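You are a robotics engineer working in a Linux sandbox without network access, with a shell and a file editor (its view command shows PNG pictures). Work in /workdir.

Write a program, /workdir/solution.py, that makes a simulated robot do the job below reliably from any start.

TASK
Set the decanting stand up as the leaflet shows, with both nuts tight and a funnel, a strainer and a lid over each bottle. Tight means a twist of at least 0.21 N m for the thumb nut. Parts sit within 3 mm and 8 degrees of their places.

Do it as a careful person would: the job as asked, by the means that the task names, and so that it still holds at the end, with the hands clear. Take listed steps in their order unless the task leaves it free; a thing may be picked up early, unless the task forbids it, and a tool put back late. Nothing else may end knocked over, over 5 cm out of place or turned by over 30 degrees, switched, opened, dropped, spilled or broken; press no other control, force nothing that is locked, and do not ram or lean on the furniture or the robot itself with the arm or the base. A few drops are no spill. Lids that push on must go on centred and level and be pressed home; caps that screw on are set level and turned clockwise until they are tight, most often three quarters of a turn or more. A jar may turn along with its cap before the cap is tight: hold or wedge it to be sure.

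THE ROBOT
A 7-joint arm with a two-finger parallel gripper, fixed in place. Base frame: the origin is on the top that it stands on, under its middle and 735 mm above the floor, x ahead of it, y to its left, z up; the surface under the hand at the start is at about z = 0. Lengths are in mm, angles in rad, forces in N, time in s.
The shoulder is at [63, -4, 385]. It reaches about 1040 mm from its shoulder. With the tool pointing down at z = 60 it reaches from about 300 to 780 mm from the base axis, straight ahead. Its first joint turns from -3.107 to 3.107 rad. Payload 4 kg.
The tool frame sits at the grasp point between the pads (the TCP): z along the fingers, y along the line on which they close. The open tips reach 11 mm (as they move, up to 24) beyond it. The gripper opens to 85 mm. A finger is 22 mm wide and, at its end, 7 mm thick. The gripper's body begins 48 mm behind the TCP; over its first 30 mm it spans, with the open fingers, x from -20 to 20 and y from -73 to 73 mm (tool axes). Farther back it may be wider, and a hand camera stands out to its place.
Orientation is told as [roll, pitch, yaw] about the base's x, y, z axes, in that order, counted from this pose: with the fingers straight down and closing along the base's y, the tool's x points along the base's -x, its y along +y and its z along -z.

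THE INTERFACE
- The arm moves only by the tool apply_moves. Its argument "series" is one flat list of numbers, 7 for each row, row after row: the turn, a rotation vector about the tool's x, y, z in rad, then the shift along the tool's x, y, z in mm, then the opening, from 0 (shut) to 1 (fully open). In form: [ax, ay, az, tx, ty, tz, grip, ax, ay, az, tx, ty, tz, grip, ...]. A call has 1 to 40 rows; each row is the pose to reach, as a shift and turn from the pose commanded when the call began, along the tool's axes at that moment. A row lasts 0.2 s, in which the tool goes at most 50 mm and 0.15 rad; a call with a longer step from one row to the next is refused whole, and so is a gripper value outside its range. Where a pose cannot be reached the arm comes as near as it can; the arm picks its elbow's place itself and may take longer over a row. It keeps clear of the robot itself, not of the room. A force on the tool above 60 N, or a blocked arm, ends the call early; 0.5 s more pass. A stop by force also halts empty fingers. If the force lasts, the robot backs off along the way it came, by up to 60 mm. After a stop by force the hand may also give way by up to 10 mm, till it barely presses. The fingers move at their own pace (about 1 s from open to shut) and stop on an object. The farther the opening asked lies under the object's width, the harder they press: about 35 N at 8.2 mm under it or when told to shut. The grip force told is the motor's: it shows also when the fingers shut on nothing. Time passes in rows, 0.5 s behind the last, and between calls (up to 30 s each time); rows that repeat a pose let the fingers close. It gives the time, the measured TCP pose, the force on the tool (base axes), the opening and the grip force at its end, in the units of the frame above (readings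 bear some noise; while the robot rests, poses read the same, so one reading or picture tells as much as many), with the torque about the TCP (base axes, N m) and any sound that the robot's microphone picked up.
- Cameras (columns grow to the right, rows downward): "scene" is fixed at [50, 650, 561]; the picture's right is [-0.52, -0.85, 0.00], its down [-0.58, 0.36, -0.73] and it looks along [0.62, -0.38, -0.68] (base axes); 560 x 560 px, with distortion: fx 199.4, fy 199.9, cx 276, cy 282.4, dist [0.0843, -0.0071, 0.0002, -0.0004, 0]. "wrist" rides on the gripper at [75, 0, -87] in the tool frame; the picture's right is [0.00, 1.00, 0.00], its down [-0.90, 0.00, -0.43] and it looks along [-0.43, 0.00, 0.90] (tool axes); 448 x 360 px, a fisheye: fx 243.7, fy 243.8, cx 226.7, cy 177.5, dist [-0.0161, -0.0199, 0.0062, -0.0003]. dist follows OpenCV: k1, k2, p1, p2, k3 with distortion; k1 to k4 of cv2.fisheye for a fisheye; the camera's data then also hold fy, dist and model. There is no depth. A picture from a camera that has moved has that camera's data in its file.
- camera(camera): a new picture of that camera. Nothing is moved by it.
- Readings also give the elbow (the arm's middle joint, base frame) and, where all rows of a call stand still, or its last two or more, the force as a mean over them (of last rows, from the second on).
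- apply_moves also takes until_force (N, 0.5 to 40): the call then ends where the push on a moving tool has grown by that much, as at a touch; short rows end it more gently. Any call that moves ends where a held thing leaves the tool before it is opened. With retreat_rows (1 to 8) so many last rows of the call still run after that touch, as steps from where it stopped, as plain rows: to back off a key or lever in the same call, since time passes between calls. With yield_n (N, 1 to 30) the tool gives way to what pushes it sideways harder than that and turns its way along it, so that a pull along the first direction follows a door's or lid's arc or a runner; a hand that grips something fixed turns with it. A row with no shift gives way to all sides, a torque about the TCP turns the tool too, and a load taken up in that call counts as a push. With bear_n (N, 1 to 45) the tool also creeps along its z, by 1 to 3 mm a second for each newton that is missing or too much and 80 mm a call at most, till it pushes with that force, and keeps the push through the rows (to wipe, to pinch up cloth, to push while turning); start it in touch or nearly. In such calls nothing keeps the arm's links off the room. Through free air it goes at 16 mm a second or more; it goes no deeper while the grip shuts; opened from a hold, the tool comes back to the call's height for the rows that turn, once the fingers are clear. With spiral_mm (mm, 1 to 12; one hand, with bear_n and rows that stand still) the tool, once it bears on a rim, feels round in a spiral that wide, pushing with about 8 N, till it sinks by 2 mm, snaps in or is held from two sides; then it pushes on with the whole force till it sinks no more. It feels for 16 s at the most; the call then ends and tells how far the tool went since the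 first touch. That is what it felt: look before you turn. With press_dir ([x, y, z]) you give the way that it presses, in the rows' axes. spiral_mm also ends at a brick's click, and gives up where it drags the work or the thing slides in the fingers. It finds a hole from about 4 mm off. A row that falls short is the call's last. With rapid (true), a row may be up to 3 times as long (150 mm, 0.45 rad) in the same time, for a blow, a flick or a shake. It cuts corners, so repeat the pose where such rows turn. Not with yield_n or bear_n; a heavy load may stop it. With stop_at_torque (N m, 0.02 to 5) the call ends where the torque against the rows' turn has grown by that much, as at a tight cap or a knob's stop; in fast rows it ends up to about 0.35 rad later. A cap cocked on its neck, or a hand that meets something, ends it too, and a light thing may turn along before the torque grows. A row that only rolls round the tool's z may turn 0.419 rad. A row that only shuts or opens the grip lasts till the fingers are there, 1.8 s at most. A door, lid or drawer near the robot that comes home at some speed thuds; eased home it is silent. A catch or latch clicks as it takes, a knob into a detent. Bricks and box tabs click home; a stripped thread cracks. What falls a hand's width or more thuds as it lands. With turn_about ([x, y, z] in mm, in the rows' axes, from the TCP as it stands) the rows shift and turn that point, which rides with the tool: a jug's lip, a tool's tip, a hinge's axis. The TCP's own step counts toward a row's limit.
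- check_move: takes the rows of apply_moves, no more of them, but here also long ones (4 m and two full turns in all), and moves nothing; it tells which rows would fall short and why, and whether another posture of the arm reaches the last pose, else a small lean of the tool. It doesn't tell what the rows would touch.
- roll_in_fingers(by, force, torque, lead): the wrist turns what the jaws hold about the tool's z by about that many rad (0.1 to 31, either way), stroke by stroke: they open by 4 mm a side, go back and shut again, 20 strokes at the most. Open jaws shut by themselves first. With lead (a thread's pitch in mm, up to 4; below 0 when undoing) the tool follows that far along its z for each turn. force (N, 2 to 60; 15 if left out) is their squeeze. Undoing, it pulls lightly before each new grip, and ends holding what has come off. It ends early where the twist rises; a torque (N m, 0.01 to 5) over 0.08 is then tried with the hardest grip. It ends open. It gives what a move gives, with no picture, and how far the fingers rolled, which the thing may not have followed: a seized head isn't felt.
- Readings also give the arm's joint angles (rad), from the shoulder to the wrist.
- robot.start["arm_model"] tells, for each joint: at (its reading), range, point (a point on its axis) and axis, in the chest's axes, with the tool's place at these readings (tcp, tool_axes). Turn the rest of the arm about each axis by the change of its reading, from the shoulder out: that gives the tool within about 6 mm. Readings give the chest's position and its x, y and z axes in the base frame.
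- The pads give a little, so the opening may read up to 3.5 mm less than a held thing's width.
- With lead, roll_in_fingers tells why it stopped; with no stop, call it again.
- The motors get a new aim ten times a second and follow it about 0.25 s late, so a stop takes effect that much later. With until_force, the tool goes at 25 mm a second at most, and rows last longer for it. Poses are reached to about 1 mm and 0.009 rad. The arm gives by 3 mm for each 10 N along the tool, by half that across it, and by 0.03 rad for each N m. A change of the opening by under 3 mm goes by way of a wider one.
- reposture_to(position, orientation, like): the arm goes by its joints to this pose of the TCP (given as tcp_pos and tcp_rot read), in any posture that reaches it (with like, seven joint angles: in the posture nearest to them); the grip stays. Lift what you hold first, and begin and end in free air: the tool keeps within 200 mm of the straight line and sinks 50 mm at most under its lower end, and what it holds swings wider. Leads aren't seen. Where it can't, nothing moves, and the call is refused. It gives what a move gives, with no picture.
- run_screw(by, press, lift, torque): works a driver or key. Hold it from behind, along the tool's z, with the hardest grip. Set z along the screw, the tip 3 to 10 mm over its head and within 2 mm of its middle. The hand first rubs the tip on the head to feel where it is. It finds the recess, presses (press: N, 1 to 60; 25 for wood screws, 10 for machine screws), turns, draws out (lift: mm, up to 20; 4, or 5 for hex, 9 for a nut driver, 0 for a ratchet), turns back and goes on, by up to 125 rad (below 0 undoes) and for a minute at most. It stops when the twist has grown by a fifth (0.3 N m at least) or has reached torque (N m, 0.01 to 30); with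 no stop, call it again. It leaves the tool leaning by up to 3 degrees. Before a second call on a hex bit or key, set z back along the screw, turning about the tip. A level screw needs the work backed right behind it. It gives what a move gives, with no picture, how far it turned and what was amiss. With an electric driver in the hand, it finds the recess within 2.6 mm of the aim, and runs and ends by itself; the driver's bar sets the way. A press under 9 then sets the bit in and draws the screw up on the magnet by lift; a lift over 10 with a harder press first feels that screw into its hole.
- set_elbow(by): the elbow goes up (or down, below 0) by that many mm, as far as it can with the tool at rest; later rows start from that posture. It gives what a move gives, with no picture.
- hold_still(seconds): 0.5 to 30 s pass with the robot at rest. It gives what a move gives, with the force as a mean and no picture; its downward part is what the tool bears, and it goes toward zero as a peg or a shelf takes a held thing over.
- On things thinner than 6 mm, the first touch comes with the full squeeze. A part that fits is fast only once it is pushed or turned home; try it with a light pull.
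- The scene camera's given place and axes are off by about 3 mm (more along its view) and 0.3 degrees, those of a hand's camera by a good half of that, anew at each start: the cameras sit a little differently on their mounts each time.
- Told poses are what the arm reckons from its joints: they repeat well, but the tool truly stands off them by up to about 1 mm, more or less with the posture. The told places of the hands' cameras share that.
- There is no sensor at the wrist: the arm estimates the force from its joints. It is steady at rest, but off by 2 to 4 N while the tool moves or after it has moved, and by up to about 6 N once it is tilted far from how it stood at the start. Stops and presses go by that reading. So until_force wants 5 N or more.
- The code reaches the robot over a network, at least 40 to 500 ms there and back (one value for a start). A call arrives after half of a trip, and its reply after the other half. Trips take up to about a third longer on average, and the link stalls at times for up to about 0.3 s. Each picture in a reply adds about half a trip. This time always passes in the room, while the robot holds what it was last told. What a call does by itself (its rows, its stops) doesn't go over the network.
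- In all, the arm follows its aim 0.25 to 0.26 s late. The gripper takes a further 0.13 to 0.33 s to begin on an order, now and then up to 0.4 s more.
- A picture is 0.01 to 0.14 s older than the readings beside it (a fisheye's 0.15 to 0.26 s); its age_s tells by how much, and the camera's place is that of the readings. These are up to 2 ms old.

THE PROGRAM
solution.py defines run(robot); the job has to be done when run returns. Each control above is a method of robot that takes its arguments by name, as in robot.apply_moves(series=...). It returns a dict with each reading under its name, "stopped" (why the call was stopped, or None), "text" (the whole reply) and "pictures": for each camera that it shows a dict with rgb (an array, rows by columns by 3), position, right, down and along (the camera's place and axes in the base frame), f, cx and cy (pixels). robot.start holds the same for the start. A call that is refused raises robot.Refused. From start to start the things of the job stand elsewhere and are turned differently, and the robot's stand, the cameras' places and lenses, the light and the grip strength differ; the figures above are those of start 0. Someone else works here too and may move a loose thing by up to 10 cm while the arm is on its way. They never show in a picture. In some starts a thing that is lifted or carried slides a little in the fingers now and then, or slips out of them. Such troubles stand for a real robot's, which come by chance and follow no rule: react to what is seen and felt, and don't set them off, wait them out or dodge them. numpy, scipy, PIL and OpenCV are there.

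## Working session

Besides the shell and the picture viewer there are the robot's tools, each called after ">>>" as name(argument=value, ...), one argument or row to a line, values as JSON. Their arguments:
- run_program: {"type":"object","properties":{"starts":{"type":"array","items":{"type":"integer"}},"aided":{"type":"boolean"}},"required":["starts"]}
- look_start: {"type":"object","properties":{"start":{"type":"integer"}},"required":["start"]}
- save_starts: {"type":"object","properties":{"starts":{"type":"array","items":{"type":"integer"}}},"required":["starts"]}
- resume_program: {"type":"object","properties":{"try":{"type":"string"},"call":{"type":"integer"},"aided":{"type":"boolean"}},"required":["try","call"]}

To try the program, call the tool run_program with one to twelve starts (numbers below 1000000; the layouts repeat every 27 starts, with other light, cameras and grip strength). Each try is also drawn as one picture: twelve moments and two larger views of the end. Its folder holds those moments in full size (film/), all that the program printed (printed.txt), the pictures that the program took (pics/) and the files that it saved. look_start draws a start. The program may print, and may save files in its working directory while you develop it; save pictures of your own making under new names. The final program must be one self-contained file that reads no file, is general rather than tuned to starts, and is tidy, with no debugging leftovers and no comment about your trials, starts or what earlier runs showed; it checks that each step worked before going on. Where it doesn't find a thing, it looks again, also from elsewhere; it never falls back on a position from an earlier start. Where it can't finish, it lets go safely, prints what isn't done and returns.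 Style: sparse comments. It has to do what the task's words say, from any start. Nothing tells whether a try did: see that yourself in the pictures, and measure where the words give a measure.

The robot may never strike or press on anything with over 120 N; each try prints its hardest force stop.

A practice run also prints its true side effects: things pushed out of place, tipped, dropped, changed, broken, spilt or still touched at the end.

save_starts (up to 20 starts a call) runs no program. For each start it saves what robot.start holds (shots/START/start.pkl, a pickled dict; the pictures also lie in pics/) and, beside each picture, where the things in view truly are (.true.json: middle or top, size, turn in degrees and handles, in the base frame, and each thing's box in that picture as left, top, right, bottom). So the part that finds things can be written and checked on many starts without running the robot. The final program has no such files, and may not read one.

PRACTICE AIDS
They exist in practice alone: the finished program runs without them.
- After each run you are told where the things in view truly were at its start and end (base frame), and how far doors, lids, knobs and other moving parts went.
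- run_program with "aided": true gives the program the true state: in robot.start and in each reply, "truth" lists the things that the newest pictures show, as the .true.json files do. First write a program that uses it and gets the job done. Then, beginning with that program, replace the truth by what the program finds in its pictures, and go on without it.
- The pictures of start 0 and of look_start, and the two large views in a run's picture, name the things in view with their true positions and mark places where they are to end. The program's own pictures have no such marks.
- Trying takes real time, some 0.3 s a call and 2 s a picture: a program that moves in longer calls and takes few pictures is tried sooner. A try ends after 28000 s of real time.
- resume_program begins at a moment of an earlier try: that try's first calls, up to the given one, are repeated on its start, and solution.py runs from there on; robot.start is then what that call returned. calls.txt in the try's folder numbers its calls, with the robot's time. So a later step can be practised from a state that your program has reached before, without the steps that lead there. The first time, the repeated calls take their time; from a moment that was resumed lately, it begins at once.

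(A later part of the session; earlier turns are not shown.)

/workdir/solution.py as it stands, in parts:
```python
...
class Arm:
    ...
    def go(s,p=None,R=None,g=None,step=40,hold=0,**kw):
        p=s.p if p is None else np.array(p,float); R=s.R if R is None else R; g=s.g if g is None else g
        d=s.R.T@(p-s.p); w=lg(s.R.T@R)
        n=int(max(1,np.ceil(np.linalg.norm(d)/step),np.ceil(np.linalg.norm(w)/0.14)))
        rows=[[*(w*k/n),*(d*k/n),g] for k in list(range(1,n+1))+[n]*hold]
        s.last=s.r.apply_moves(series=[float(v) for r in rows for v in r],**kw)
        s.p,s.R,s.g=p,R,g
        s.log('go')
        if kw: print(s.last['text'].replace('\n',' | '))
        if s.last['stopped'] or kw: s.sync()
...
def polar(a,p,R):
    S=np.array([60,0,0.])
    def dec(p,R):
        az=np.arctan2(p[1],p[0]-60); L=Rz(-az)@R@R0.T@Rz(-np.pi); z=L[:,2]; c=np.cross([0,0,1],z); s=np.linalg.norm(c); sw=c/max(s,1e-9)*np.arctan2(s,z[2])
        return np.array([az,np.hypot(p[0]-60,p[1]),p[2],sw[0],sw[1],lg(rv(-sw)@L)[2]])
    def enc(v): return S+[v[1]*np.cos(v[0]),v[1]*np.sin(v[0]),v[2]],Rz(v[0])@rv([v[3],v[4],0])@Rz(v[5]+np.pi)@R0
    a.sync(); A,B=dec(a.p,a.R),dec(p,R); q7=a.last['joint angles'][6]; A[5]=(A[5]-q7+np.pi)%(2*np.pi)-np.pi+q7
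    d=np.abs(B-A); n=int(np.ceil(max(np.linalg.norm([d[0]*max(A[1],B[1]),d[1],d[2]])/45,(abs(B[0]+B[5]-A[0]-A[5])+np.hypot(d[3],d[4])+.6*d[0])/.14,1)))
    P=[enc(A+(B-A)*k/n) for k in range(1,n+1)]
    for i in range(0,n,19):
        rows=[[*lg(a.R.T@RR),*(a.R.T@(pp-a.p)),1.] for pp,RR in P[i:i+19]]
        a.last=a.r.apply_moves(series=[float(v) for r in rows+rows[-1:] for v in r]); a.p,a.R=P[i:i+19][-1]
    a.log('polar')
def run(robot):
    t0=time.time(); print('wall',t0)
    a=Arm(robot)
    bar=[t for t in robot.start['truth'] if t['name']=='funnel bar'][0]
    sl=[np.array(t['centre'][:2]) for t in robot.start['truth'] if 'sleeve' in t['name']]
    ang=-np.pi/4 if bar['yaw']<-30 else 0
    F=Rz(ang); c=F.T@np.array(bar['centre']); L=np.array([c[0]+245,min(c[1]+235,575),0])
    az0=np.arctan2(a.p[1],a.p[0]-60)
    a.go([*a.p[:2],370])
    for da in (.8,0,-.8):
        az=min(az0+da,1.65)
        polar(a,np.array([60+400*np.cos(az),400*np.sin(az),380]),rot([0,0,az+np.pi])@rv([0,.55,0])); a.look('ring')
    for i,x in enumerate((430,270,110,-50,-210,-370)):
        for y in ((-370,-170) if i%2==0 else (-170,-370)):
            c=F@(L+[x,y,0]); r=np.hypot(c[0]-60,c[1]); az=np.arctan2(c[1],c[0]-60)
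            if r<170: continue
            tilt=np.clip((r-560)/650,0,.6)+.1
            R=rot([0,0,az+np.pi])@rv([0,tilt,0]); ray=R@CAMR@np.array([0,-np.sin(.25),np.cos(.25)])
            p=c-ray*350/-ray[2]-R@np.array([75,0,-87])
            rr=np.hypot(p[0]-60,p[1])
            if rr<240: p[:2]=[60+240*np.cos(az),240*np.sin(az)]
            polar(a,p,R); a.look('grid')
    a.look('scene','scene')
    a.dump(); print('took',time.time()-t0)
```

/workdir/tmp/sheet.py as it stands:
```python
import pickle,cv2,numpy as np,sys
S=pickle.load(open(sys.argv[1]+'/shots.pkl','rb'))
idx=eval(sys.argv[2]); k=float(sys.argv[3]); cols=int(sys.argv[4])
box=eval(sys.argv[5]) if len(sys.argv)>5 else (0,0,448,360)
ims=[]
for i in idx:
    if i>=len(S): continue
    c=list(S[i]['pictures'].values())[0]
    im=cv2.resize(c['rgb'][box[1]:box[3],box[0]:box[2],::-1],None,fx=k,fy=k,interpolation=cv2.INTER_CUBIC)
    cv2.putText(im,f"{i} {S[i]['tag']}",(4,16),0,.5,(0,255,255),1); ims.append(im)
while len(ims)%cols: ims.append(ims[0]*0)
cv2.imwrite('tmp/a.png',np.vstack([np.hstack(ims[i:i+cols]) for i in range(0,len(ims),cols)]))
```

>>> run_program(
  starts=[5,6,8,10,13,15],
  aided=true,
)

```text
start 5: the program ran to its end; ended at 41 s after 30 calls; force stops 0; side effects: none; picture: runs/009_start5/film.png
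truly, at the start (base frame, mm): steel stand base middle [276.0, 315.0, 70.0], turned 5.0 degrees; bottle nest middle [222.0, 175.0, 8.0], turned -29.0 degrees; funnel bar middle [2.0, 268.0, 21.0], turned -11.0 degrees; spacer sleeve middle [91.0, 329.0, 59.0], turned -11.0 degrees; open frosted bottle middle [384.0, 338.0, 26.0], turned 103.0 degrees; cup funnel middle [347.0, 120.0, 31.0], turned -157.0 degrees; strainer cup middle [727.0, 193.0, 15.0], turned 96.0 degrees; dust lid middle [582.0, 227.0, 19.0], turned -102.0 degrees; spacer sleeve middle [32.0, 341.0, 59.0], turned -11.0 degrees; open frosted bottle middle [377.0, 443.0, 40.0], turned -78.0 degrees; cup funnel middle [698.0, 444.0, 31.0], turned 17.0 degrees; strainer cup middle [745.0, 273.0, 15.0], turned 108.0 degrees; dust lid middle [498.0, 166.0, 11.0], turned -59.0 degrees; thumb nut middle [17.0, 484.0, 7.0], turned 86.0 degrees; thumb nut middle [-80.0, 481.0, 7.0], turned -104.0 degrees; decanting stand leaflet middle [283.0, 578.0, 133.0], turned 1.0 degrees
truly, at the end (base frame, mm): steel stand base middle [276.0, 315.0, 70.0], turned 5.0 degrees; bottle nest middle [222.0, 175.0, 8.0], turned -29.0 degrees; funnel bar middle [2.0, 268.0, 21.0], turned -11.0 degrees; spacer sleeve middle [91.0, 329.0, 59.0], turned -11.0 degrees; open frosted bottle middle [384.0, 338.0, 26.0], turned 103.0 degrees; cup funnel middle [347.0, 120.0, 31.0], turned -157.0 degrees; strainer cup middle [727.0, 193.0, 15.0], turned 96.0 degrees; dust lid middle [582.0, 227.0, 19.0], turned -102.0 degrees; spacer sleeve middle [32.0, 341.0, 59.0], turned -11.0 degrees; open frosted bottle middle [377.0, 443.0, 40.0], turned -78.0 degrees; cup funnel middle [698.0, 444.0, 31.0], turned 17.0 degrees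; strainer cup middle [745.0, 273.0, 15.0], turned 108.0 degrees; dust lid middle [498.0, 166.0, 11.0], turned -59.0 degrees; thumb nut middle [17.0, 484.0, 7.0], turned 86.0 degrees; thumb nut middle [-80.0, 481.0, 7.0], turned -104.0 degrees; first decanting stand parts board middle [1.0, 263.0, 12.0], turned -11.0 degrees
 0.88 -0.81 -0.2 ] [-0.0007  0.0063 -0.0007] F [1.1, 0.8, -2.0] M [0.0, -0.03, 0.0] o 85.1 0.0 q [1.3, -0.075, -0.044, 2.182, -0.035, 0.489, 0.042]
polar 10.6 None p [397.8, 212.7, 380.7] err [-0.68 -0.44  0.7 ] [ 0.0027 -0.0042 -0.0024] F [0.1, -0.4, -0.3] M [-0.05, 0.1, 0.06] o 85.1 0.0 q [0.951, -0.099, 0.361, 2.197, 0.099, 0.482, -0.098]
polar 13.5 None p [618.7, 120.8, 249.8] err [0.46 0.47 0.5 ] [-0.002   0.0001  0.0039] F [0.0, -0.1, 0.0] M [-0.11, -0.04, -0.02] o 85.1 0.0 q [0.471, 0.644, 0.424, 1.546, -0.365, 0.813, 0.295]
polar 15.8 None p [600.4, 291.7, 244.2] err [-0.17 -0.05  0.25] [-0.0016 -0.003  -0.0013] F [1.1, -0.1, -0.6] M [-0.04, 0.1, 0.07] o 85.1 0.0 q [0.702, 0.674, 0.342, 1.524, -0.349, 0.675, 0.269]
polar 18.1 None p [489.6, 312.9, 255.9] err [0.5  0.23 0.5 ] [ 0.0001 -0.0019 -0.0002] F [1.4, 1.9, -0.4] M [-0.23, 0.15, 0.07] o 85.1 0.1 q [0.857, 0.602, 0.363, 1.567, -0.265, 0.908, 0.22]
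polar 20.4 None p [485.5, 123.8, 255.4] err [-0.44 -0.16 -0.55] [ 0.0014  0.0025 -0.0024] F [0.3, 1.6, -0.9] M [-0.3, 0.01, 0.06] o 85.1 0.0 q [0.625, 0.449, 0.478, 1.866, -0.297, 0.796, 0.284]
polar 22.6 None p [327.3, 120.0, 256.0] err [-0.17  0.22  0.05] [-0.0014 -0.0017  0.0024] F [2.6, -0.1, -0.2] M [-0.04, 0.29, -0.12] o 85.1 0.0 q [0.824, 0.134, 0.454, 2.307, -0.106, 0.616, 0.131]
polar 24.9 None p [335.1, 309.4, 255.9] err [-0.37  0.54 -0.05] [0.0026 0.003  0.0045] F [0.5, -1.3, -1.0] M [0.15, -0.06, 0.0] o 85.1 0.0 q [1.047, 0.372, 0.274, 1.955, -0.159, 0.733, 0.164]
polar 27.1 None p [184.9, 303.2, 256.2] err [0.21 0.12 0.25] [-0.0071 -0.0014 -0.0043] F [1.5, 0.6, -1.3] M [0.02, 0.17, -0.04] o 85.1 0.0 q [1.293, 0.206, 0.134, 2.197, -0.04, 0.646, 0.044]
polar 29.5 None p [233.0, 167.1, 255.2] err [ 0.8  -0.07 -0.75] [0.0049 0.0006 0.0014] F [-0.2, 0.7, -1.0] M [-0.19, -0.02, -0.1] o 85.1 0.0 q [1.045, 0.012, 0.295, 2.438, -0.017, 0.588, 0.033]
polar 32.8 None p [38.5, 301.5, 256.1] err [-0.73  0.78  0.15] [ 0.0001 -0.002   0.0006] F [1.2, 0.6, -1.5] M [-0.02, 0.18, 0.21] o 85.1 0.0 q [1.581, 0.155, -0.065, 2.267, 0.023, 0.62, -0.023]
polar 36.9 None p [-107.1, 304.2, 256.2] err [ 0.32 -0.45  0.25] [0.0018 0.001  0.0003] F [0.6, 0.1, -0.9] M [0.15, 0.09, 0.07] o 85.1 0.1 q [1.295, 0.422, -1.007, 2.121, 0.555, 0.759, -0.572]
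polar 39.7 None p [-124.7, 258.1, 256.3] err [  9.44 117.     0.35] [ 0.0007  0.0064 -0.3201] F [0.9, 1.0, -0.5] M [-0.08, 0.3, 0.11] o 85.1 0.2 q [1.176, 0.717, -1.536, 2.204, 0.935, 1.028, -1.03]
took 47.63442802429199

start 6: the program ran to its end; ended at 34 s after 30 calls; force stops 0; side effects: none; picture: runs/009_start6/film.png
truly, at the start (base frame, mm): steel stand base middle [263.0, 297.0, 70.0], turned 113.0 degrees; bottle nest middle [-92.0, 383.0, 16.0], turned 101.0 degrees; funnel bar middle [-15.0, 285.0, 21.0], turned 0.0 degrees; spacer sleeve middle [60.0, 362.0, 59.0], turned 0.0 degrees; open frosted bottle middle [586.0, 436.0, 14.0], turned -172.0 degrees; cup funnel middle [570.0, 106.0, 31.0], turned 62.0 degrees; strainer cup middle [355.0, 67.0, 15.0], turned 17.0 degrees; dust lid middle [185.0, 124.0, 11.0], turned -57.0 degrees; spacer sleeve middle [0.0, 362.0, 59.0], turned 0.0 degrees; open frosted bottle middle [666.0, 209.0, 40.0], turned 146.0 degrees; cup funnel middle [520.0, 236.0, 39.0], turned -107.0 degrees; strainer cup middle [399.0, 377.0, 23.0], turned -119.0 degrees; dust lid middle [675.0, 334.0, 11.0], turned 3.0 degrees; thumb nut middle [-204.0, 323.0, 7.0], turned -144.0 degrees; thumb nut middle [146.0, 265.0, 7.0], turned -59.0 degrees; decanting stand leaflet middle [224.0, 520.0, 133.0], turned 0.0 degrees
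truly, at the end (base frame, mm): steel stand base middle [263.0, 297.0, 70.0], turned 113.0 degrees; bottle nest middle [-92.0, 383.0, 16.0], turned 101.0 degrees; funnel bar middle [-15.0, 285.0, 21.0], turned 0.0 degrees; spacer sleeve middle [60.0, 362.0, 59.0], turned 0.0 degrees; open frosted bottle middle [586.0, 436.0, 14.0], turned -172.0 degrees; cup funnel middle [570.0, 106.0, 31.0], turned 62.0 degrees; strainer cup middle [355.0, 67.0, 15.0], turned 17.0 degrees; dust lid middle [185.0, 124.0, 11.0], turned -57.0 degrees; spacer sleeve middle [0.0, 362.0, 59.0], turned 0.0 degrees; open frosted bottle middle [666.0, 209.0, 40.0], turned 146.0 degrees; cup funnel middle [520.0, 236.0, 39.0], turned -107.0 degrees; strainer cup middle [399.0, 377.0, 23.0], turned -119.0 degrees; dust lid middle [675.0, 334.0, 11.0], turned 3.0 degrees; thumb nut middle [-204.0, 323.0, 7.0], turned -144.0 degrees; thumb nut middle [146.0, 265.0, 7.0], turned -59.0 degrees; first decanting stand parts board middle [-15.0, 280.0, 12.0], turned 0.0 degrees
.02 -0.61 -0.5 ] [-0.0031  0.0043 -0.0049] F [-0.5, -1.0, 0.1] M [-0.03, 0.05, 0.03] o 85.2 0.0 q [1.304, -0.075, -0.019, 2.182, -0.012, 0.489, 0.01]
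polar 9.4 None p [405.1, 202.9, 380.0] err [0.3  0.14 0.  ] [ 0.0025 -0.0009  0.0041] F [1.3, -0.9, -1.7] M [0.25, 0.24, 0.12] o 85.2 0.1 q [0.86, -0.089, 0.312, 2.192, 0.065, 0.483, -0.056]
polar 11.6 None p [606.1, 136.3, 249.8] err [-0.33 -0.31 -0.6 ] [0.0019 0.0004 0.004 ] F [-1.7, -0.2, -0.8] M [0.04, -0.21, 0.01] o 85.2 0.1 q [0.522, 0.641, 0.457, 1.557, -0.386, 0.838, 0.312]
polar 13.6 None p [588.2, 307.9, 245.1] err [1.07 0.4  0.7 ] [-0.0042  0.0035 -0.0081] F [-0.4, 0.1, -1.2] M [0.1, 0.01, 0.06] o 85.2 0.0 q [0.757, 0.679, 0.384, 1.515, -0.379, 0.71, 0.284]
polar 15.3 None p [473.4, 328.9, 254.8] err [-0.59 -0.41 -0.92] [ 0.0041 -0.0051  0.0036] F [0.3, -0.8, -0.4] M [0.38, 0.18, 0.09] o 85.2 0.2 q [0.899, 0.597, 0.363, 1.58, -0.267, 0.901, 0.227]
polar 17.1 None p [468.8, 139.5, 256.6] err [-0.58 -0.06  0.65] [-0.0035  0.0009 -0.0023] F [0.4, -0.5, 0.2] M [0.09, 0.2, -0.2] o 85.2 0.1 q [0.686, 0.426, 0.489, 1.899, -0.286, 0.782, 0.276]
polar 18.8 None p [311.8, 134.7, 256.2] err [ 0.32 -0.02  0.25] [ 0.0014 -0.0026  0.0008] F [-0.1, 0.3, 0.9] M [0.16, 0.14, -0.1] o 85.2 0.1 q [0.89, 0.115, 0.449, 2.328, -0.096, 0.609, 0.12]
polar 20.8 None p [319.7, 325.5, 255.3] err [-0.09  0.76 -0.65] [ 0.0003  0.0036 -0.0002] F [0.4, 0.5, 1.1] M [-0.11, 0.32, 0.11] o 85.2 0.1 q [1.105, 0.38, 0.283, 1.946, -0.168, 0.738, 0.168]
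polar 22.5 None p [169.4, 318.4, 256.5] err [-0.11 -1.    0.55] [-0.0007 -0.005   0.0016] F [-0.5, 0.4, -0.2] M [0.12, -0.16, 0.13] o 85.2 0.0 q [1.395, 0.218, 0.182, 2.182, -0.059, 0.644, 0.068]
polar 24.2 None p [210.0, 187.3, 255.1] err [ 0.07 -0.11 -0.85] [-0.0006  0.0056  0.0019] F [0.3, 0.3, 1.1] M [0.09, 0.26, -0.03] o 85.2 0.0 q [1.189, 0.016, 0.311, 2.436, -0.017, 0.595, 0.033]
polar 27.1 None p [23.6, 318.6, 256.4] err [-0.07  0.74  0.45] [0.003  0.0003 0.    ] F [0.6, 1.4, -0.1] M [-0.18, -0.04, -0.02] o 85.2 0.1 q [1.655, 0.188, -0.03, 2.22, 0.009, 0.628, -0.007]
polar 30.9 None p [-123.2, 322.5, 255.5] err [ 0.75  0.59 -0.45] [-0.003  -0.0028 -0.0074] F [-0.5, 0.1, 0.9] M [0.08, -0.02, -0.12] o 85.2 0.2 q [1.363, 0.475, -0.977, 2.049, 0.585, 0.801, -0.595]
polar 33.4 None p [-139.6, 247.5, 255.7] err [ -7.6  103.5   -0.25] [ 0.0007  0.0007 -0.2455] F [0.7, -0.1, -0.2] M [0.09, 0.25, 0.09] o 85.2 0.1 q [1.243, 0.756, -1.564, 2.201, 0.963, 1.073, -1.066]
took 43.24918508529663

start 8: the program ran to its end; ended at 34 s after 29 calls; force stops 0; side effects: none; picture: runs/009_start8/film.png
truly, at the start (base frame, mm): steel stand base middle [337.0, 275.0, 70.0], turned 3.0 degrees; bottle nest middle [350.0, 145.0, 8.0], turned 4.0 degrees; funnel bar middle [82.0, 257.0, 21.0], turned -9.0 degrees; spacer sleeve middle [168.0, 322.0, 59.0], turned -9.0 degrees; open frosted bottle middle [450.0, 186.0, 40.0], turned -26.0 degrees; cup funnel middle [602.0, 369.0, 26.0], turned 63.0 degrees; strainer cup middle [782.0, 208.0, 15.0], turned 139.0 degrees; dust lid middle [423.0, 370.0, 11.0], turned 163.0 degrees; spacer sleeve middle [109.0, 331.0, 59.0], turned -9.0 degrees; open frosted bottle middle [610.0, 201.0, 48.0], turned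 -116.0 degrees; cup funnel middle [651.0, 64.0, 31.0], turned -28.0 degrees; strainer cup middle [622.0, 498.0, 15.0], turned 12.0 degrees; dust lid middle [677.0, 282.0, 19.0], turned 140.0 degrees; thumb nut middle [38.0, 428.0, 7.0], turned 19.0 degrees; thumb nut middle [-41.0, 404.0, 7.0], turned -169.0 degrees; second decanting stand parts board middle [595.0, 280.0, 25.0], turned 0.0 degrees
truly, at the end (base frame, mm): steel stand base middle [337.0, 275.0, 70.0], turned 3.0 degrees; bottle nest middle [350.0, 145.0, 8.0], turned 4.0 degrees; funnel bar middle [82.0, 257.0, 21.0], turned -9.0 degrees; spacer sleeve middle [168.0, 322.0, 59.0], turned -9.0 degrees; open frosted bottle middle [450.0, 186.0, 40.0], turned -26.0 degrees; cup funnel middle [602.0, 369.0, 26.0], turned 63.0 degrees; strainer cup middle [782.0, 208.0, 15.0], turned 139.0 degrees; dust lid middle [423.0, 370.0, 11.0], turned 163.0 degrees; spacer sleeve middle [109.0, 331.0, 59.0], turned -9.0 degrees; open frosted bottle middle [610.0, 201.0, 48.0], turned -116.0 degrees; cup funnel middle [651.0, 64.0, 31.0], turned -28.0 degrees; strainer cup middle [622.0, 498.0, 15.0], turned 12.0 degrees; dust lid middle [677.0, 282.0, 19.0], turned 140.0 degrees; thumb nut middle [38.0, 428.0, 7.0], turned 19.0 degrees; thumb nut middle [-41.0, 404.0, 7.0], turned -169.0 degrees; first decanting stand parts board middle [81.0, 252.0, 12.0], turned -9.0 degrees
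.0051] F [1.6, -1.4, -1.3] M [0.17, 0.21, 0.0] o 85.3 0.2 q [0.012, -0.106, -0.965, 2.162, -0.281, 0.503, 0.3]
polar 10.0 None p [444.3, 116.7, 379.5] err [ 1.53  0.55 -0.5 ] [0.0035 0.0032 0.0026] F [-0.1, -0.6, -2.6] M [0.13, -0.19, 0.02] o 85.3 0.2 q [-0.34, -0.068, -0.578, 2.164, -0.141, 0.49, 0.155]
polar 12.8 None p [410.1, -193.7, 380.5] err [ 0.11 -0.04  0.5 ] [-0.0037 -0.0014  0.0082] F [-1.5, 0.3, -0.6] M [-0.03, -0.19, -0.07] o 85.3 0.1 q [-0.684, -0.075, -0.157, 2.18, -0.047, 0.483, 0.061]
polar 16.0 None p [670.5, 105.9, 243.3] err [ 1.49 -0.7  -0.22] [-0.0009 -0.0001 -0.003 ] F [-1.2, -0.4, -1.5] M [0.07, -0.16, -0.05] o 85.3 0.1 q [-0.045, 0.707, -0.367, 1.492, 0.398, 0.679, -0.304]
polar 17.8 None p [654.9, 274.2, 240.6] err [ 0.28 -0.5   0.61] [-0.0007  0.0059 -0.0044] F [0.0, -1.3, -0.9] M [0.2, -0.02, -0.03] o 85.3 0.0 q [0.218, 0.745, -0.367, 1.464, 0.459, 0.59, -0.349]
polar 19.3 None p [546.9, 291.4, 248.9] err [-0.21 -0.68 -0.84] [ 0.0055 -0.0016  0.0053] F [0.0, -0.7, -1.0] M [0.11, 0.05, -0.14] o 85.3 0.0 q [0.25, 0.672, -0.471, 1.536, 0.41, 0.817, -0.312]
polar 21.2 None p [565.3, 115.4, 256.8] err [-0.15  0.57  0.85] [-0.0019 -0.0004  0.001 ] F [-2.8, -1.8, -0.7] M [0.27, -0.42, -0.1] o 85.3 0.1 q [-0.03, 0.607, -0.4, 1.583, 0.297, 0.909, -0.243]
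polar 22.9 None p [406.5, 112.3, 255.7] err [ 0.28  0.26 -0.25] [-0.0041 -0.0003 -0.0038] F [-1.4, -0.1, -2.7] M [0.08, -0.1, -0.16] o 85.3 0.0 q [-0.091, 0.323, -0.504, 2.082, 0.26, 0.691, -0.269]
polar 24.9 None p [411.6, 301.5, 255.9] err [-0.8   0.51 -0.05] [ 0.0029  0.0012 -0.003 ] F [-0.4, -1.4, -0.4] M [0.21, 0.07, -0.12] o 85.3 0.2 q [0.323, 0.531, -0.557, 1.773, 0.379, 0.836, -0.342]
polar 26.5 None p [258.9, 294.6, 255.4] err [-0.02 -0.57 -0.55] [ 0.0014 -0.0033 -0.0014] F [0.5, -0.6, -1.2] M [0.22, -0.05, -0.08] o 85.3 0.0 q [0.408, 0.344, -0.71, 2.107, 0.37, 0.698, -0.379]
polar 28.6 None p [270.1, 117.6, 256.9] err [ 0.9  -0.02  0.95] [-0.0062 -0.0012 -0.0002] F [0.6, 2.4, -0.7] M [-0.24, 0.13, -0.19] o 85.3 0.1 q [-0.089, 0.042, -0.613, 2.407, 0.054, 0.602, -0.052]
polar 31.6 None p [110.9, 289.5, 257.4] err [-0.46 -0.64  1.45] [ 0.003  -0.0005  0.006 ] F [-0.2, -2.1, -1.1] M [0.33, -0.05, -0.08] o 85.3 0.1 q [0.606, 0.237, -0.911, 2.269, 0.326, 0.648, -0.344]
polar 33.7 None p [-33.0, 291.7, 256.4] err [0.14 0.51 0.45] [ 0.0004  0.0022 -0.0056] F [1.1, -0.3, -0.3] M [0.04, 0.23, -0.08] o 85.3 0.0 q [1.028, 0.314, -1.026, 2.236, 0.452, 0.686, -0.489]
took 42.81157374382019

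start 10: the program ran to its end; ended at 44 s after 31 calls; force stops 0; side effects: none; picture: runs/009_start10/film.png
truly, at the start (base frame, mm): steel stand base middle [356.0, -24.0, 70.0], turned 47.0 degrees; bottle nest middle [199.0, 86.0, 16.0], turned -45.0 degrees; funnel bar middle [226.0, 177.0, 21.0], turned -45.0 degrees; spacer sleeve middle [334.0, 178.0, 59.0], turned -45.0 degrees; open frosted bottle middle [411.0, -108.0, 40.0], turned 43.0 degrees; cup funnel middle [406.0, -207.0, 17.0], turned 80.0 degrees; strainer cup middle [376.0, -342.0, 15.0], turned -153.0 degrees; dust lid middle [458.0, -380.0, 11.0], turned -151.0 degrees; spacer sleeve middle [291.0, 221.0, 59.0], turned -45.0 degrees; open frosted bottle middle [706.0, -335.0, 40.0], turned 175.0 degrees; cup funnel middle [711.0, -185.0, 39.0], turned 175.0 degrees; strainer cup middle [751.0, -18.0, 15.0], turned 122.0 degrees; dust lid middle [625.0, -226.0, 19.0], turned 28.0 degrees; thumb nut middle [437.0, 90.0, 7.0], turned -152.0 degrees; thumb nut middle [296.0, 347.0, 7.0], turned 45.0 degrees; second decanting stand parts board middle [583.0, -187.0, 25.0], turned -45.0 degrees
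truly, at the end (base frame, mm): steel stand base middle [356.0, -24.0, 70.0], turned 47.0 degrees; bottle nest middle [199.0, 86.0, 16.0], turned -45.0 degrees; funnel bar middle [226.0, 177.0, 21.0], turned -45.0 degrees; spacer sleeve middle [334.0, 178.0, 59.0], turned -45.0 degrees; open frosted bottle middle [411.0, -108.0, 40.0], turned 43.0 degrees; cup funnel middle [406.0, -207.0, 17.0], turned 80.0 degrees; strainer cup middle [376.0, -342.0, 15.0], turned -153.0 degrees; dust lid middle [458.0, -380.0, 11.0], turned -151.0 degrees; spacer sleeve middle [291.0, 221.0, 59.0], turned -45.0 degrees; open frosted bottle middle [706.0, -335.0, 40.0], turned 175.0 degrees; cup funnel middle [711.0, -185.0, 39.0], turned 175.0 degrees; strainer cup middle [751.0, -18.0, 15.0], turned 122.0 degrees; dust lid middle [625.0, -226.0, 19.0], turned 28.0 degrees; thumb nut middle [437.0, 90.0, 7.0], turned -152.0 degrees; thumb nut middle [296.0, 347.0, 7.0], turned 45.0 degrees; first decanting stand parts board middle [223.0, 173.0, 12.0], turned -45.0 degrees
r [-0.29 -0.68 -1.2 ] [0.0033 0.0041 0.001 ] F [0.0, -0.6, 0.8] M [0.04, -0.04, 0.06] o 85.1 0.0 q [0.042, -0.089, 0.37, 2.19, 0.075, 0.49, -0.066]
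polar 16.4 None p [223.7, -363.5, 379.3] err [-0.6  1.2 -0.7] [ 0.0006 -0.0063 -0.0024] F [-0.6, 0.4, 1.0] M [0.14, -0.06, 0.11] o 85.1 0.0 q [-0.389, -0.129, 0.695, 2.208, 0.218, 0.49, -0.211]
polar 19.8 None p [545.0, -350.1, 244.3] err [-0.28  0.46 -1.45] [-0.0016  0.0027 -0.0018] F [0.3, -0.7, 0.2] M [0.06, 0.05, 0.15] o 85.1 0.1 q [-0.333, 0.679, 0.482, 1.538, -0.459, 0.747, 0.356]
polar 22.0 None p [655.2, -219.9, 242.4] err [-0.44 -0.11  0.59] [ 0.0036  0.0016 -0.    ] F [-0.2, -1.2, 1.7] M [0.18, -0.03, 0.09] o 85.1 0.1 q [-0.133, 0.7, 0.38, 1.508, -0.438, 0.639, 0.342]
polar 23.8 None p [591.6, -130.4, 252.4] err [-0.4  -0.01 -0.31] [-0.0057 -0.0027  0.004 ] F [0.8, 0.5, 0.2] M [-0.02, 0.01, -0.02] o 85.1 0.1 q [0.031, 0.621, 0.436, 1.569, -0.339, 0.866, 0.281]
polar 26.1 None p [467.3, -265.1, 255.4] err [-0.28 -0.12 -0.55] [ 0.0011  0.0017 -0.0051] F [-0.1, -0.2, 0.9] M [0.13, 0.0, 0.06] o 85.1 0.1 q [-0.225, 0.541, 0.529, 1.723, -0.358, 0.873, 0.318]
polar 28.1 None p [352.7, -154.6, 256.3] err [-0.24 -0.2   0.35] [ 0.0004 -0.0036  0.0057] F [0.5, -0.4, 1.0] M [0.05, 0.04, -0.1] o 85.1 0.0 q [-0.031, 0.222, 0.548, 2.208, -0.206, 0.651, 0.241]
polar 30.4 None p [491.0, -26.1, 255.7] err [ 0.31  0.   -0.25] [ 0.0001  0.001  -0.0041] F [0.3, -1.0, 0.5] M [0.11, -0.14, -0.07] o 85.1 0.1 q [0.218, 0.415, 0.382, 1.901, -0.229, 0.766, 0.22]
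polar 32.4 None p [377.8, 76.7, 257.1] err [-0.61 -0.73  1.15] [0.0044 0.0031 0.0025] F [1.0, -0.4, 1.9] M [0.13, 0.07, -0.05] o 85.1 0.1 q [0.466, 0.201, 0.281, 2.206, -0.106, 0.648, 0.129]
polar 34.9 None p [292.0, -62.1, 256.1] err [0.32 0.53 0.15] [-0.0024  0.0027 -0.0009] F [0.9, -0.7, 1.9] M [0.16, 0.06, 0.08] o 85.1 0.1 q [0.227, 0.007, 0.499, 2.44, -0.002, 0.597, 0.009]
polar 38.5 None p [271.5, 177.6, 255.2] err [-0.41  0.16 -0.75] [-0.0023 -0.0019 -0.0008] F [0.0, -1.2, 1.5] M [0.17, -0.06, 0.02] o 85.1 0.1 q [0.705, 0.101, 0.007, 2.339, 0.005, 0.6, -0.005]
polar 40.9 None p [171.2, 280.4, 256.1] err [-0.44 -0.88  0.15] [-0.0007 -0.0019  0.0024] F [1.2, -0.6, 1.2] M [0.06, 0.09, -0.07] o 85.1 0.1 q [1.051, 0.159, -0.159, 2.265, 0.049, 0.62, -0.047]
polar 43.4 None p [35.8, 238.8, 256.4] err [0.87 0.11 0.45] [ 0.001   0.0001 -0.0019] F [2.3, -0.4, 1.7] M [0.04, 0.32, -0.03] o 85.1 0.1 q [1.262, 0.03, -0.408, 2.417, 0.021, 0.595, -0.014]
took 51.725183963775635

start 13: the program ran to its end; ended at 36 s after 30 calls; force stops 0; side effects: none; picture: runs/009_start13/film.png
truly, at the start (base frame, mm): steel stand base middle [347.0, 144.0, 70.0], turned -162.0 degrees; bottle nest middle [141.0, 232.0, 16.0], turned -44.0 degrees; funnel bar middle [165.0, 323.0, 21.0], turned -44.0 degrees; spacer sleeve middle [273.0, 327.0, 59.0], turned -44.0 degrees; open frosted bottle middle [661.0, 33.0, 40.0], turned 11.0 degrees; cup funnel middle [546.0, 4.0, 23.0], turned -34.0 degrees; strainer cup middle [371.0, -165.0, 15.0], turned -93.0 degrees; dust lid middle [454.0, 82.0, 15.0], turned 32.0 degrees; spacer sleeve middle [229.0, 369.0, 59.0], turned -44.0 degrees; open frosted bottle middle [691.0, -125.0, 40.0], turned 149.0 degrees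; cup funnel middle [238.0, -35.0, 31.0], turned 174.0 degrees; strainer cup middle [604.0, -107.0, 23.0], turned 133.0 degrees; dust lid middle [416.0, -52.0, 19.0], turned 35.0 degrees; thumb nut middle [14.0, 401.0, 7.0], turned 125.0 degrees; thumb nut middle [109.0, 525.0, 7.0], turned -26.0 degrees; first decanting stand parts board middle [162.0, 319.0, 12.0], turned -44.0 degrees
truly, at the end (base frame, mm): steel stand base middle [347.0, 144.0, 70.0], turned -162.0 degrees; bottle nest middle [141.0, 232.0, 16.0], turned -44.0 degrees; funnel bar middle [165.0, 323.0, 21.0], turned -44.0 degrees; spacer sleeve middle [273.0, 327.0, 59.0], turned -44.0 degrees; open frosted bottle middle [661.0, 33.0, 40.0], turned 11.0 degrees; cup funnel middle [546.0, 4.0, 23.0], turned -34.0 degrees; strainer cup middle [371.0, -165.0, 15.0], turned -93.0 degrees; dust lid middle [454.0, 82.0, 15.0], turned 32.0 degrees; spacer sleeve middle [229.0, 369.0, 59.0], turned -44.0 degrees; open frosted bottle middle [691.0, -125.0, 40.0], turned 149.0 degrees; cup funnel middle [238.0, -35.0, 31.0], turned 174.0 degrees; strainer cup middle [604.0, -107.0, 23.0], turned 133.0 degrees; dust lid middle [416.0, -52.0, 19.0], turned 35.0 degrees; thumb nut middle [14.0, 401.0, 7.0], turned 125.0 degrees; thumb nut middle [109.0, 525.0, 7.0], turned -26.0 degrees; first decanting stand parts board middle [162.0, 319.0, 12.0], turned -44.0 degrees
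r [-0.16  0.14  0.  ] [ 0.0043 -0.0007  0.0006] F [1.9, 0.7, -2.1] M [0.12, 0.14, 0.03] o 85.2 0.1 q [0.915, -0.077, -0.075, 2.185, -0.033, 0.48, 0.04]
polar 11.2 None p [451.8, 80.2, 380.4] err [ 0.1  -0.85  0.4 ] [ 0.0023 -0.0026 -0.0004] F [1.5, 0.5, 0.4] M [-0.15, 0.22, -0.05] o 85.2 0.0 q [0.581, -0.094, 0.356, 2.194, 0.084, 0.483, -0.077]
polar 14.8 None p [514.4, -237.9, 256.5] err [-0.2   0.42  0.55] [-0.0035  0.0041  0.0008] F [0.6, 0.6, 0.2] M [-0.11, 0.02, -0.05] o 85.2 0.0 q [-0.113, 0.602, 0.579, 1.627, -0.405, 0.932, 0.344]
polar 17.0 None p [624.2, -100.4, 249.1] err [-0.01  0.69  0.09] [-0.002   0.0002 -0.0007] F [1.2, -1.7, 1.0] M [0.32, 0.37, -0.09] o 85.2 0.1 q [0.115, 0.653, 0.48, 1.552, -0.414, 0.815, 0.326]
polar 18.9 None p [538.8, 0.8, 256.8] err [-0.39 -0.34  0.85] [ 0.004  -0.001   0.0026] F [0.8, -1.2, 0.6] M [0.14, 0.15, -0.17] o 85.2 0.2 q [0.325, 0.515, 0.478, 1.747, -0.323, 0.852, 0.3]
polar 20.9 None p [399.8, -129.2, 256.0] err [-0.06 -0.46  0.05] [ 0.0011 -0.0026 -0.0043] F [0.3, 0.6, 1.1] M [0.14, 0.04, -0.02] o 85.2 0.2 q [0.129, 0.3, 0.621, 2.117, -0.29, 0.696, 0.311]
polar 22.8 None p [299.1, -24.9, 255.8] err [ 0.42  0.24 -0.15] [-0.0065  0.0047 -0.0003] F [1.8, 0.5, -0.4] M [0.01, 0.25, -0.02] o 85.2 0.1 q [0.428, 0.01, 0.541, 2.438, 0.0, 0.599, 0.009]
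polar 25.0 None p [426.0, 106.0, 256.4] err [-1.3   0.57  0.45] [0.0014 0.0025 0.0013] F [0.3, -1.4, 0.2] M [0.16, 0.13, -0.14] o 85.2 0.0 q [0.583, 0.316, 0.387, 2.054, -0.195, 0.705, 0.206]
polar 27.2 None p [320.2, 206.3, 255.8] err [ 0.23 -1.02 -0.15] [ 0.0022 -0.0059 -0.0008] F [0.1, 0.1, 0.8] M [-0.09, 0.0, -0.18] o 85.2 0.2 q [0.866, 0.208, 0.23, 2.201, -0.08, 0.634, 0.093]
polar 30.1 None p [96.1, 236.9, 256.3] err [-0.46 -0.3   0.35] [-0.0013 -0.0018  0.0045] F [1.3, 0.5, -0.7] M [-0.02, 0.25, 0.09] o 85.2 0.2 q [1.26, 0.023, -0.157, 2.424, 0.009, 0.597, -0.002]
polar 32.0 None p [218.5, 312.0, 255.2] err [ 0.96  0.25 -0.75] [ 0.0014  0.0049 -0.0008] F [-0.3, 0.6, -0.5] M [-0.24, 0.05, -0.2] o 85.2 0.1 q [1.131, 0.25, 0.047, 2.138, -0.03, 0.656, 0.038]
polar 33.9 None p [114.0, 421.6, 256.1] err [-0.82 -0.08  0.15] [-0.002   0.0003  0.0001] F [1.2, -0.3, -0.3] M [0.16, 0.12, -0.26] o 85.2 0.0 q [1.375, 0.396, -0.087, 1.906, 0.051, 0.745, -0.047]
polar 35.9 None p [-13.8, 280.3, 255.4] err [ 0.38 -0.76 -0.55] [ 0.0056 -0.0016 -0.0015] F [0.8, 0.2, 0.9] M [-0.02, 0.1, -0.08] o 85.2 0.1 q [1.415, 0.155, -0.461, 2.293, 0.134, 0.609, -0.147]
took 44.44015717506409

start 15: the program ran to its end; ended at 38 s after 33 calls; force stops 0; side effects: none; picture: runs/009_start15/film.png
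truly, at the start (base frame, mm): steel stand base middle [400.0, 154.0, 70.0], turned -87.0 degrees; bottle nest middle [290.0, 160.0, 8.0], turned 114.0 degrees; funnel bar middle [135.0, 335.0, 21.0], turned 0.0 degrees; spacer sleeve middle [210.0, 412.0, 59.0], turned 0.0 degrees; open frosted bottle middle [811.0, 411.0, 14.0], turned -92.0 degrees; cup funnel middle [575.0, 110.0, 31.0], turned -13.0 degrees; strainer cup middle [497.0, 122.0, 15.0], turned 141.0 degrees; dust lid middle [312.0, 297.0, 11.0], turned -74.0 degrees; spacer sleeve middle [150.0, 412.0, 59.0], turned 0.0 degrees; open frosted bottle middle [538.0, 382.0, 48.0], turned -130.0 degrees; cup funnel middle [743.0, 173.0, 31.0], turned 32.0 degrees; strainer cup middle [764.0, 307.0, 23.0], turned 25.0 degrees; dust lid middle [440.0, 300.0, 11.0], turned -59.0 degrees; thumb nut middle [123.0, 529.0, 7.0], turned -74.0 degrees; thumb nut middle [-31.0, 337.0, 7.0], turned 108.0 degrees; second decanting stand parts board middle [647.0, 337.0, 25.0], turned 3.0 degrees
truly, at the end (base frame, mm): steel stand base middle [400.0, 154.0, 70.0], turned -87.0 degrees; bottle nest middle [290.0, 160.0, 8.0], turned 114.0 degrees; funnel bar middle [135.0, 335.0, 21.0], turned 0.0 degrees; spacer sleeve middle [210.0, 412.0, 59.0], turned 0.0 degrees; open frosted bottle middle [811.0, 411.0, 14.0], turned -92.0 degrees; cup funnel middle [575.0, 110.0, 31.0], turned -13.0 degrees; strainer cup middle [497.0, 122.0, 15.0], turned 141.0 degrees; dust lid middle [312.0, 297.0, 11.0], turned -74.0 degrees; spacer sleeve middle [150.0, 412.0, 59.0], turned 0.0 degrees; open frosted bottle middle [538.0, 382.0, 48.0], turned -130.0 degrees; cup funnel middle [743.0, 173.0, 31.0], turned 32.0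 degrees; strainer cup middle [764.0, 307.0, 23.0], turned 25.0 degrees; dust lid middle [440.0, 300.0, 11.0], turned -59.0 degrees; thumb nut middle [123.0, 529.0, 7.0], turned -74.0 degrees; thumb nut middle [-31.0, 337.0, 7.0], turned 108.0 degrees; first decanting stand parts board middle [135.0, 330.0, 12.0], turned 0.0 degrees
.0] err [-0.93 -0.59 -1.  ] [0.002  0.0046 0.0014] F [0.1, -0.6, 0.2] M [0.08, -0.05, 0.17] o 85.3 0.1 q [-0.367, -0.077, 0.059, 2.183, 0.0, 0.489, 0.009]
polar 16.7 None p [699.4, 170.1, 241.3] err [1.62 0.02 1.73] [ 0.0021 -0.0009 -0.0012] F [1.0, -1.1, 0.9] M [0.0, -0.01, 0.26] o 85.3 0.2 q [0.199, 0.716, -0.098, 1.471, 0.124, 0.525, -0.094]
polar 18.5 None p [681.3, 331.4, 236.4] err [ 0.88  0.51 -0.3 ] [ 0.0003 -0.0042 -0.0064] F [-1.5, -0.8, 1.1] M [0.08, -0.33, 0.15] o 85.3 0.0 q [0.438, 0.768, -0.091, 1.449, 0.176, 0.384, -0.145]
polar 20.1 None p [573.8, 347.4, 242.9] err [-0.6  -1.35 -0.27] [ 0.0011 -0.0016  0.0048] F [1.0, -0.5, 0.7] M [0.12, 0.06, 0.21] o 85.3 0.0 q [0.48, 0.679, -0.185, 1.508, 0.199, 0.634, -0.145]
polar 22.1 None p [596.5, 181.3, 250.9] err [ 0.44 -0.41  0.89] [-0.0012  0.0037 -0.0032] F [1.1, 0.3, 1.1] M [-0.13, 0.11, 0.1] o 85.3 0.0 q [0.237, 0.627, -0.14, 1.529, 0.119, 0.799, -0.094]
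polar 23.9 None p [460.2, 186.4, 255.7] err [-0.47  0.04 -0.25] [-0.0023 -0.0044  0.0018] F [0.3, -1.6, -0.1] M [0.38, -0.2, 0.12] o 85.3 0.1 q [0.298, 0.431, -0.187, 1.857, 0.122, 0.761, -0.11]
polar 25.9 None p [458.9, 371.2, 253.4] err [0.47 0.57 0.14] [-0.0004  0.0077 -0.003 ] F [0.7, -0.1, -1.0] M [-0.11, 0.04, 0.16] o 85.3 0.0 q [0.586, 0.623, -0.255, 1.536, 0.195, 0.869, -0.155]
polar 27.6 None p [311.8, 372.3, 254.9] err [-0.1  -0.88 -1.05] [-0.0014 -0.0075  0.0028] F [0.8, -1.8, 1.0] M [0.21, 0.05, 0.26] o 85.3 0.0 q [0.74, 0.463, -0.332, 1.829, 0.225, 0.78, -0.204]
polar 29.6 None p [303.9, 180.1, 255.7] err [-0.1  -0.64 -0.25] [0.0022 0.0004 0.0002] F [0.6, -1.0, 0.6] M [0.06, 0.01, 0.0] o 85.3 0.1 q [0.394, 0.168, -0.265, 2.262, 0.075, 0.616, -0.077]
polar 31.6 None p [176.1, 210.5, 256.5] err [0.44 0.21 0.55] [0.0018 0.0013 0.0038] F [1.2, -0.6, 0.1] M [0.28, 0.04, 0.15] o 85.3 0.0 q [0.588, 0.035, -0.478, 2.416, 0.024, 0.595, -0.014]
polar 33.6 None p [161.9, 369.6, 255.3] err [ 0.48  0.79 -0.65] [-0.0033  0.003  -0.0006] F [1.3, -2.5, -0.2] M [0.42, 0.05, 0.17] o 85.3 0.0 q [0.899, 0.367, -0.513, 2.025, 0.281, 0.717, -0.278]
polar 35.5 None p [13.4, 367.7, 255.6] err [-0.61 -0.2  -0.35] [ 0.0018 -0.0068 -0.0083] F [0.6, -0.2, 2.5] M [0.04, -0.21, 0.05] o 85.3 0.0 q [1.203, 0.361, -0.634, 2.063, 0.353, 0.714, -0.365]
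polar 37.1 None p [2.9, 247.7, 255.9] err [ 1.11 14.87 -0.05] [ 0.0029  0.0007 -0.0092] F [0.9, -0.9, 1.4] M [0.09, 0.1, 0.15] o 85.3 0.2 q [1.035, 0.099, -0.799, 2.375, 0.131, 0.597, -0.127]
took 45.328946590423584
```

```bash
cd /workdir; grep -h -E '^(wall|took)' runs/009_start*/printed.txt | paste - - | sort; python3 tmp/sheet.py runs/009_start15 'range(15)' 0.85 5
```

```text
wall 1798057775.6699078	took 51.725183963775635
wall 1798057775.6730127	took 45.328946590423584
wall 1798057775.7097745	took 43.24918508529663
wall 1798057776.1133049	took 42.81157374382019
wall 1798057796.7051883	took 44.44015717506409
wall 1798057797.637876	took 47.63442802429199
```

View /workdir/tmp/a.png

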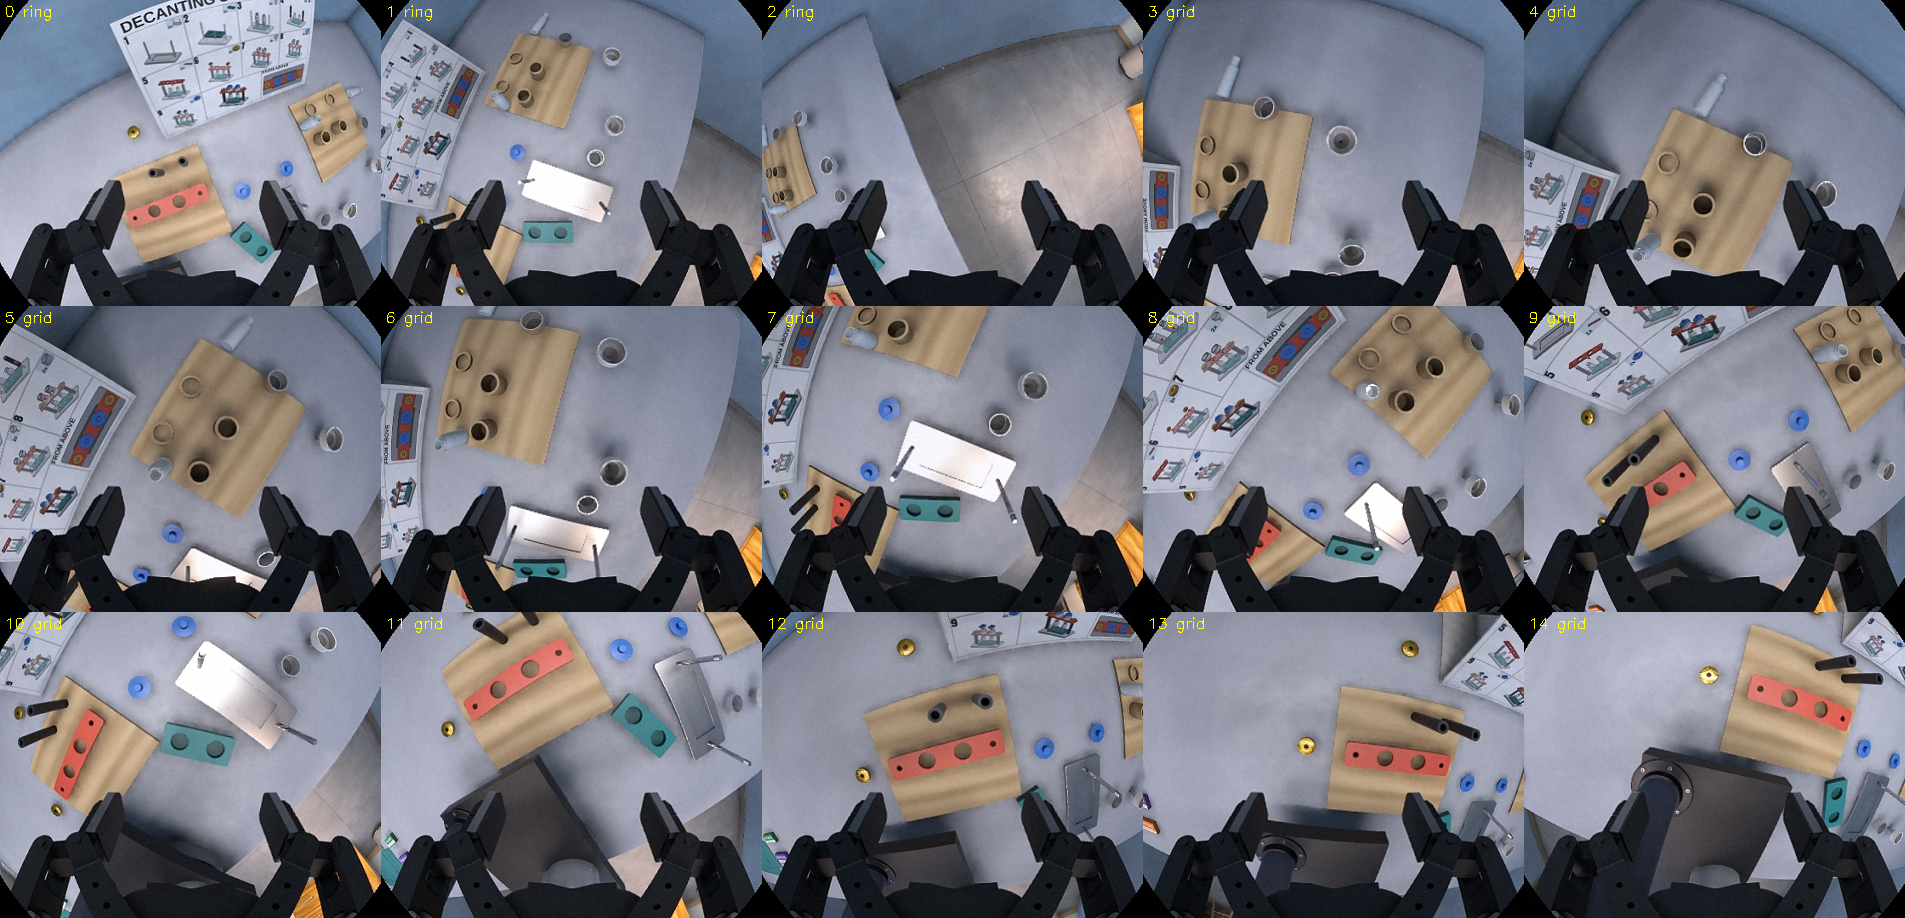

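```bash
cd /workdir; sed -i "s/    a.log('polar')/    pass/; s/^        s.log('go')/        pass/; s/; print('wall',t0)//; s/; print('took',time.time()-t0)//" solution.py; cp solution.py dev/survey0.py
```

```text
(no output)
```

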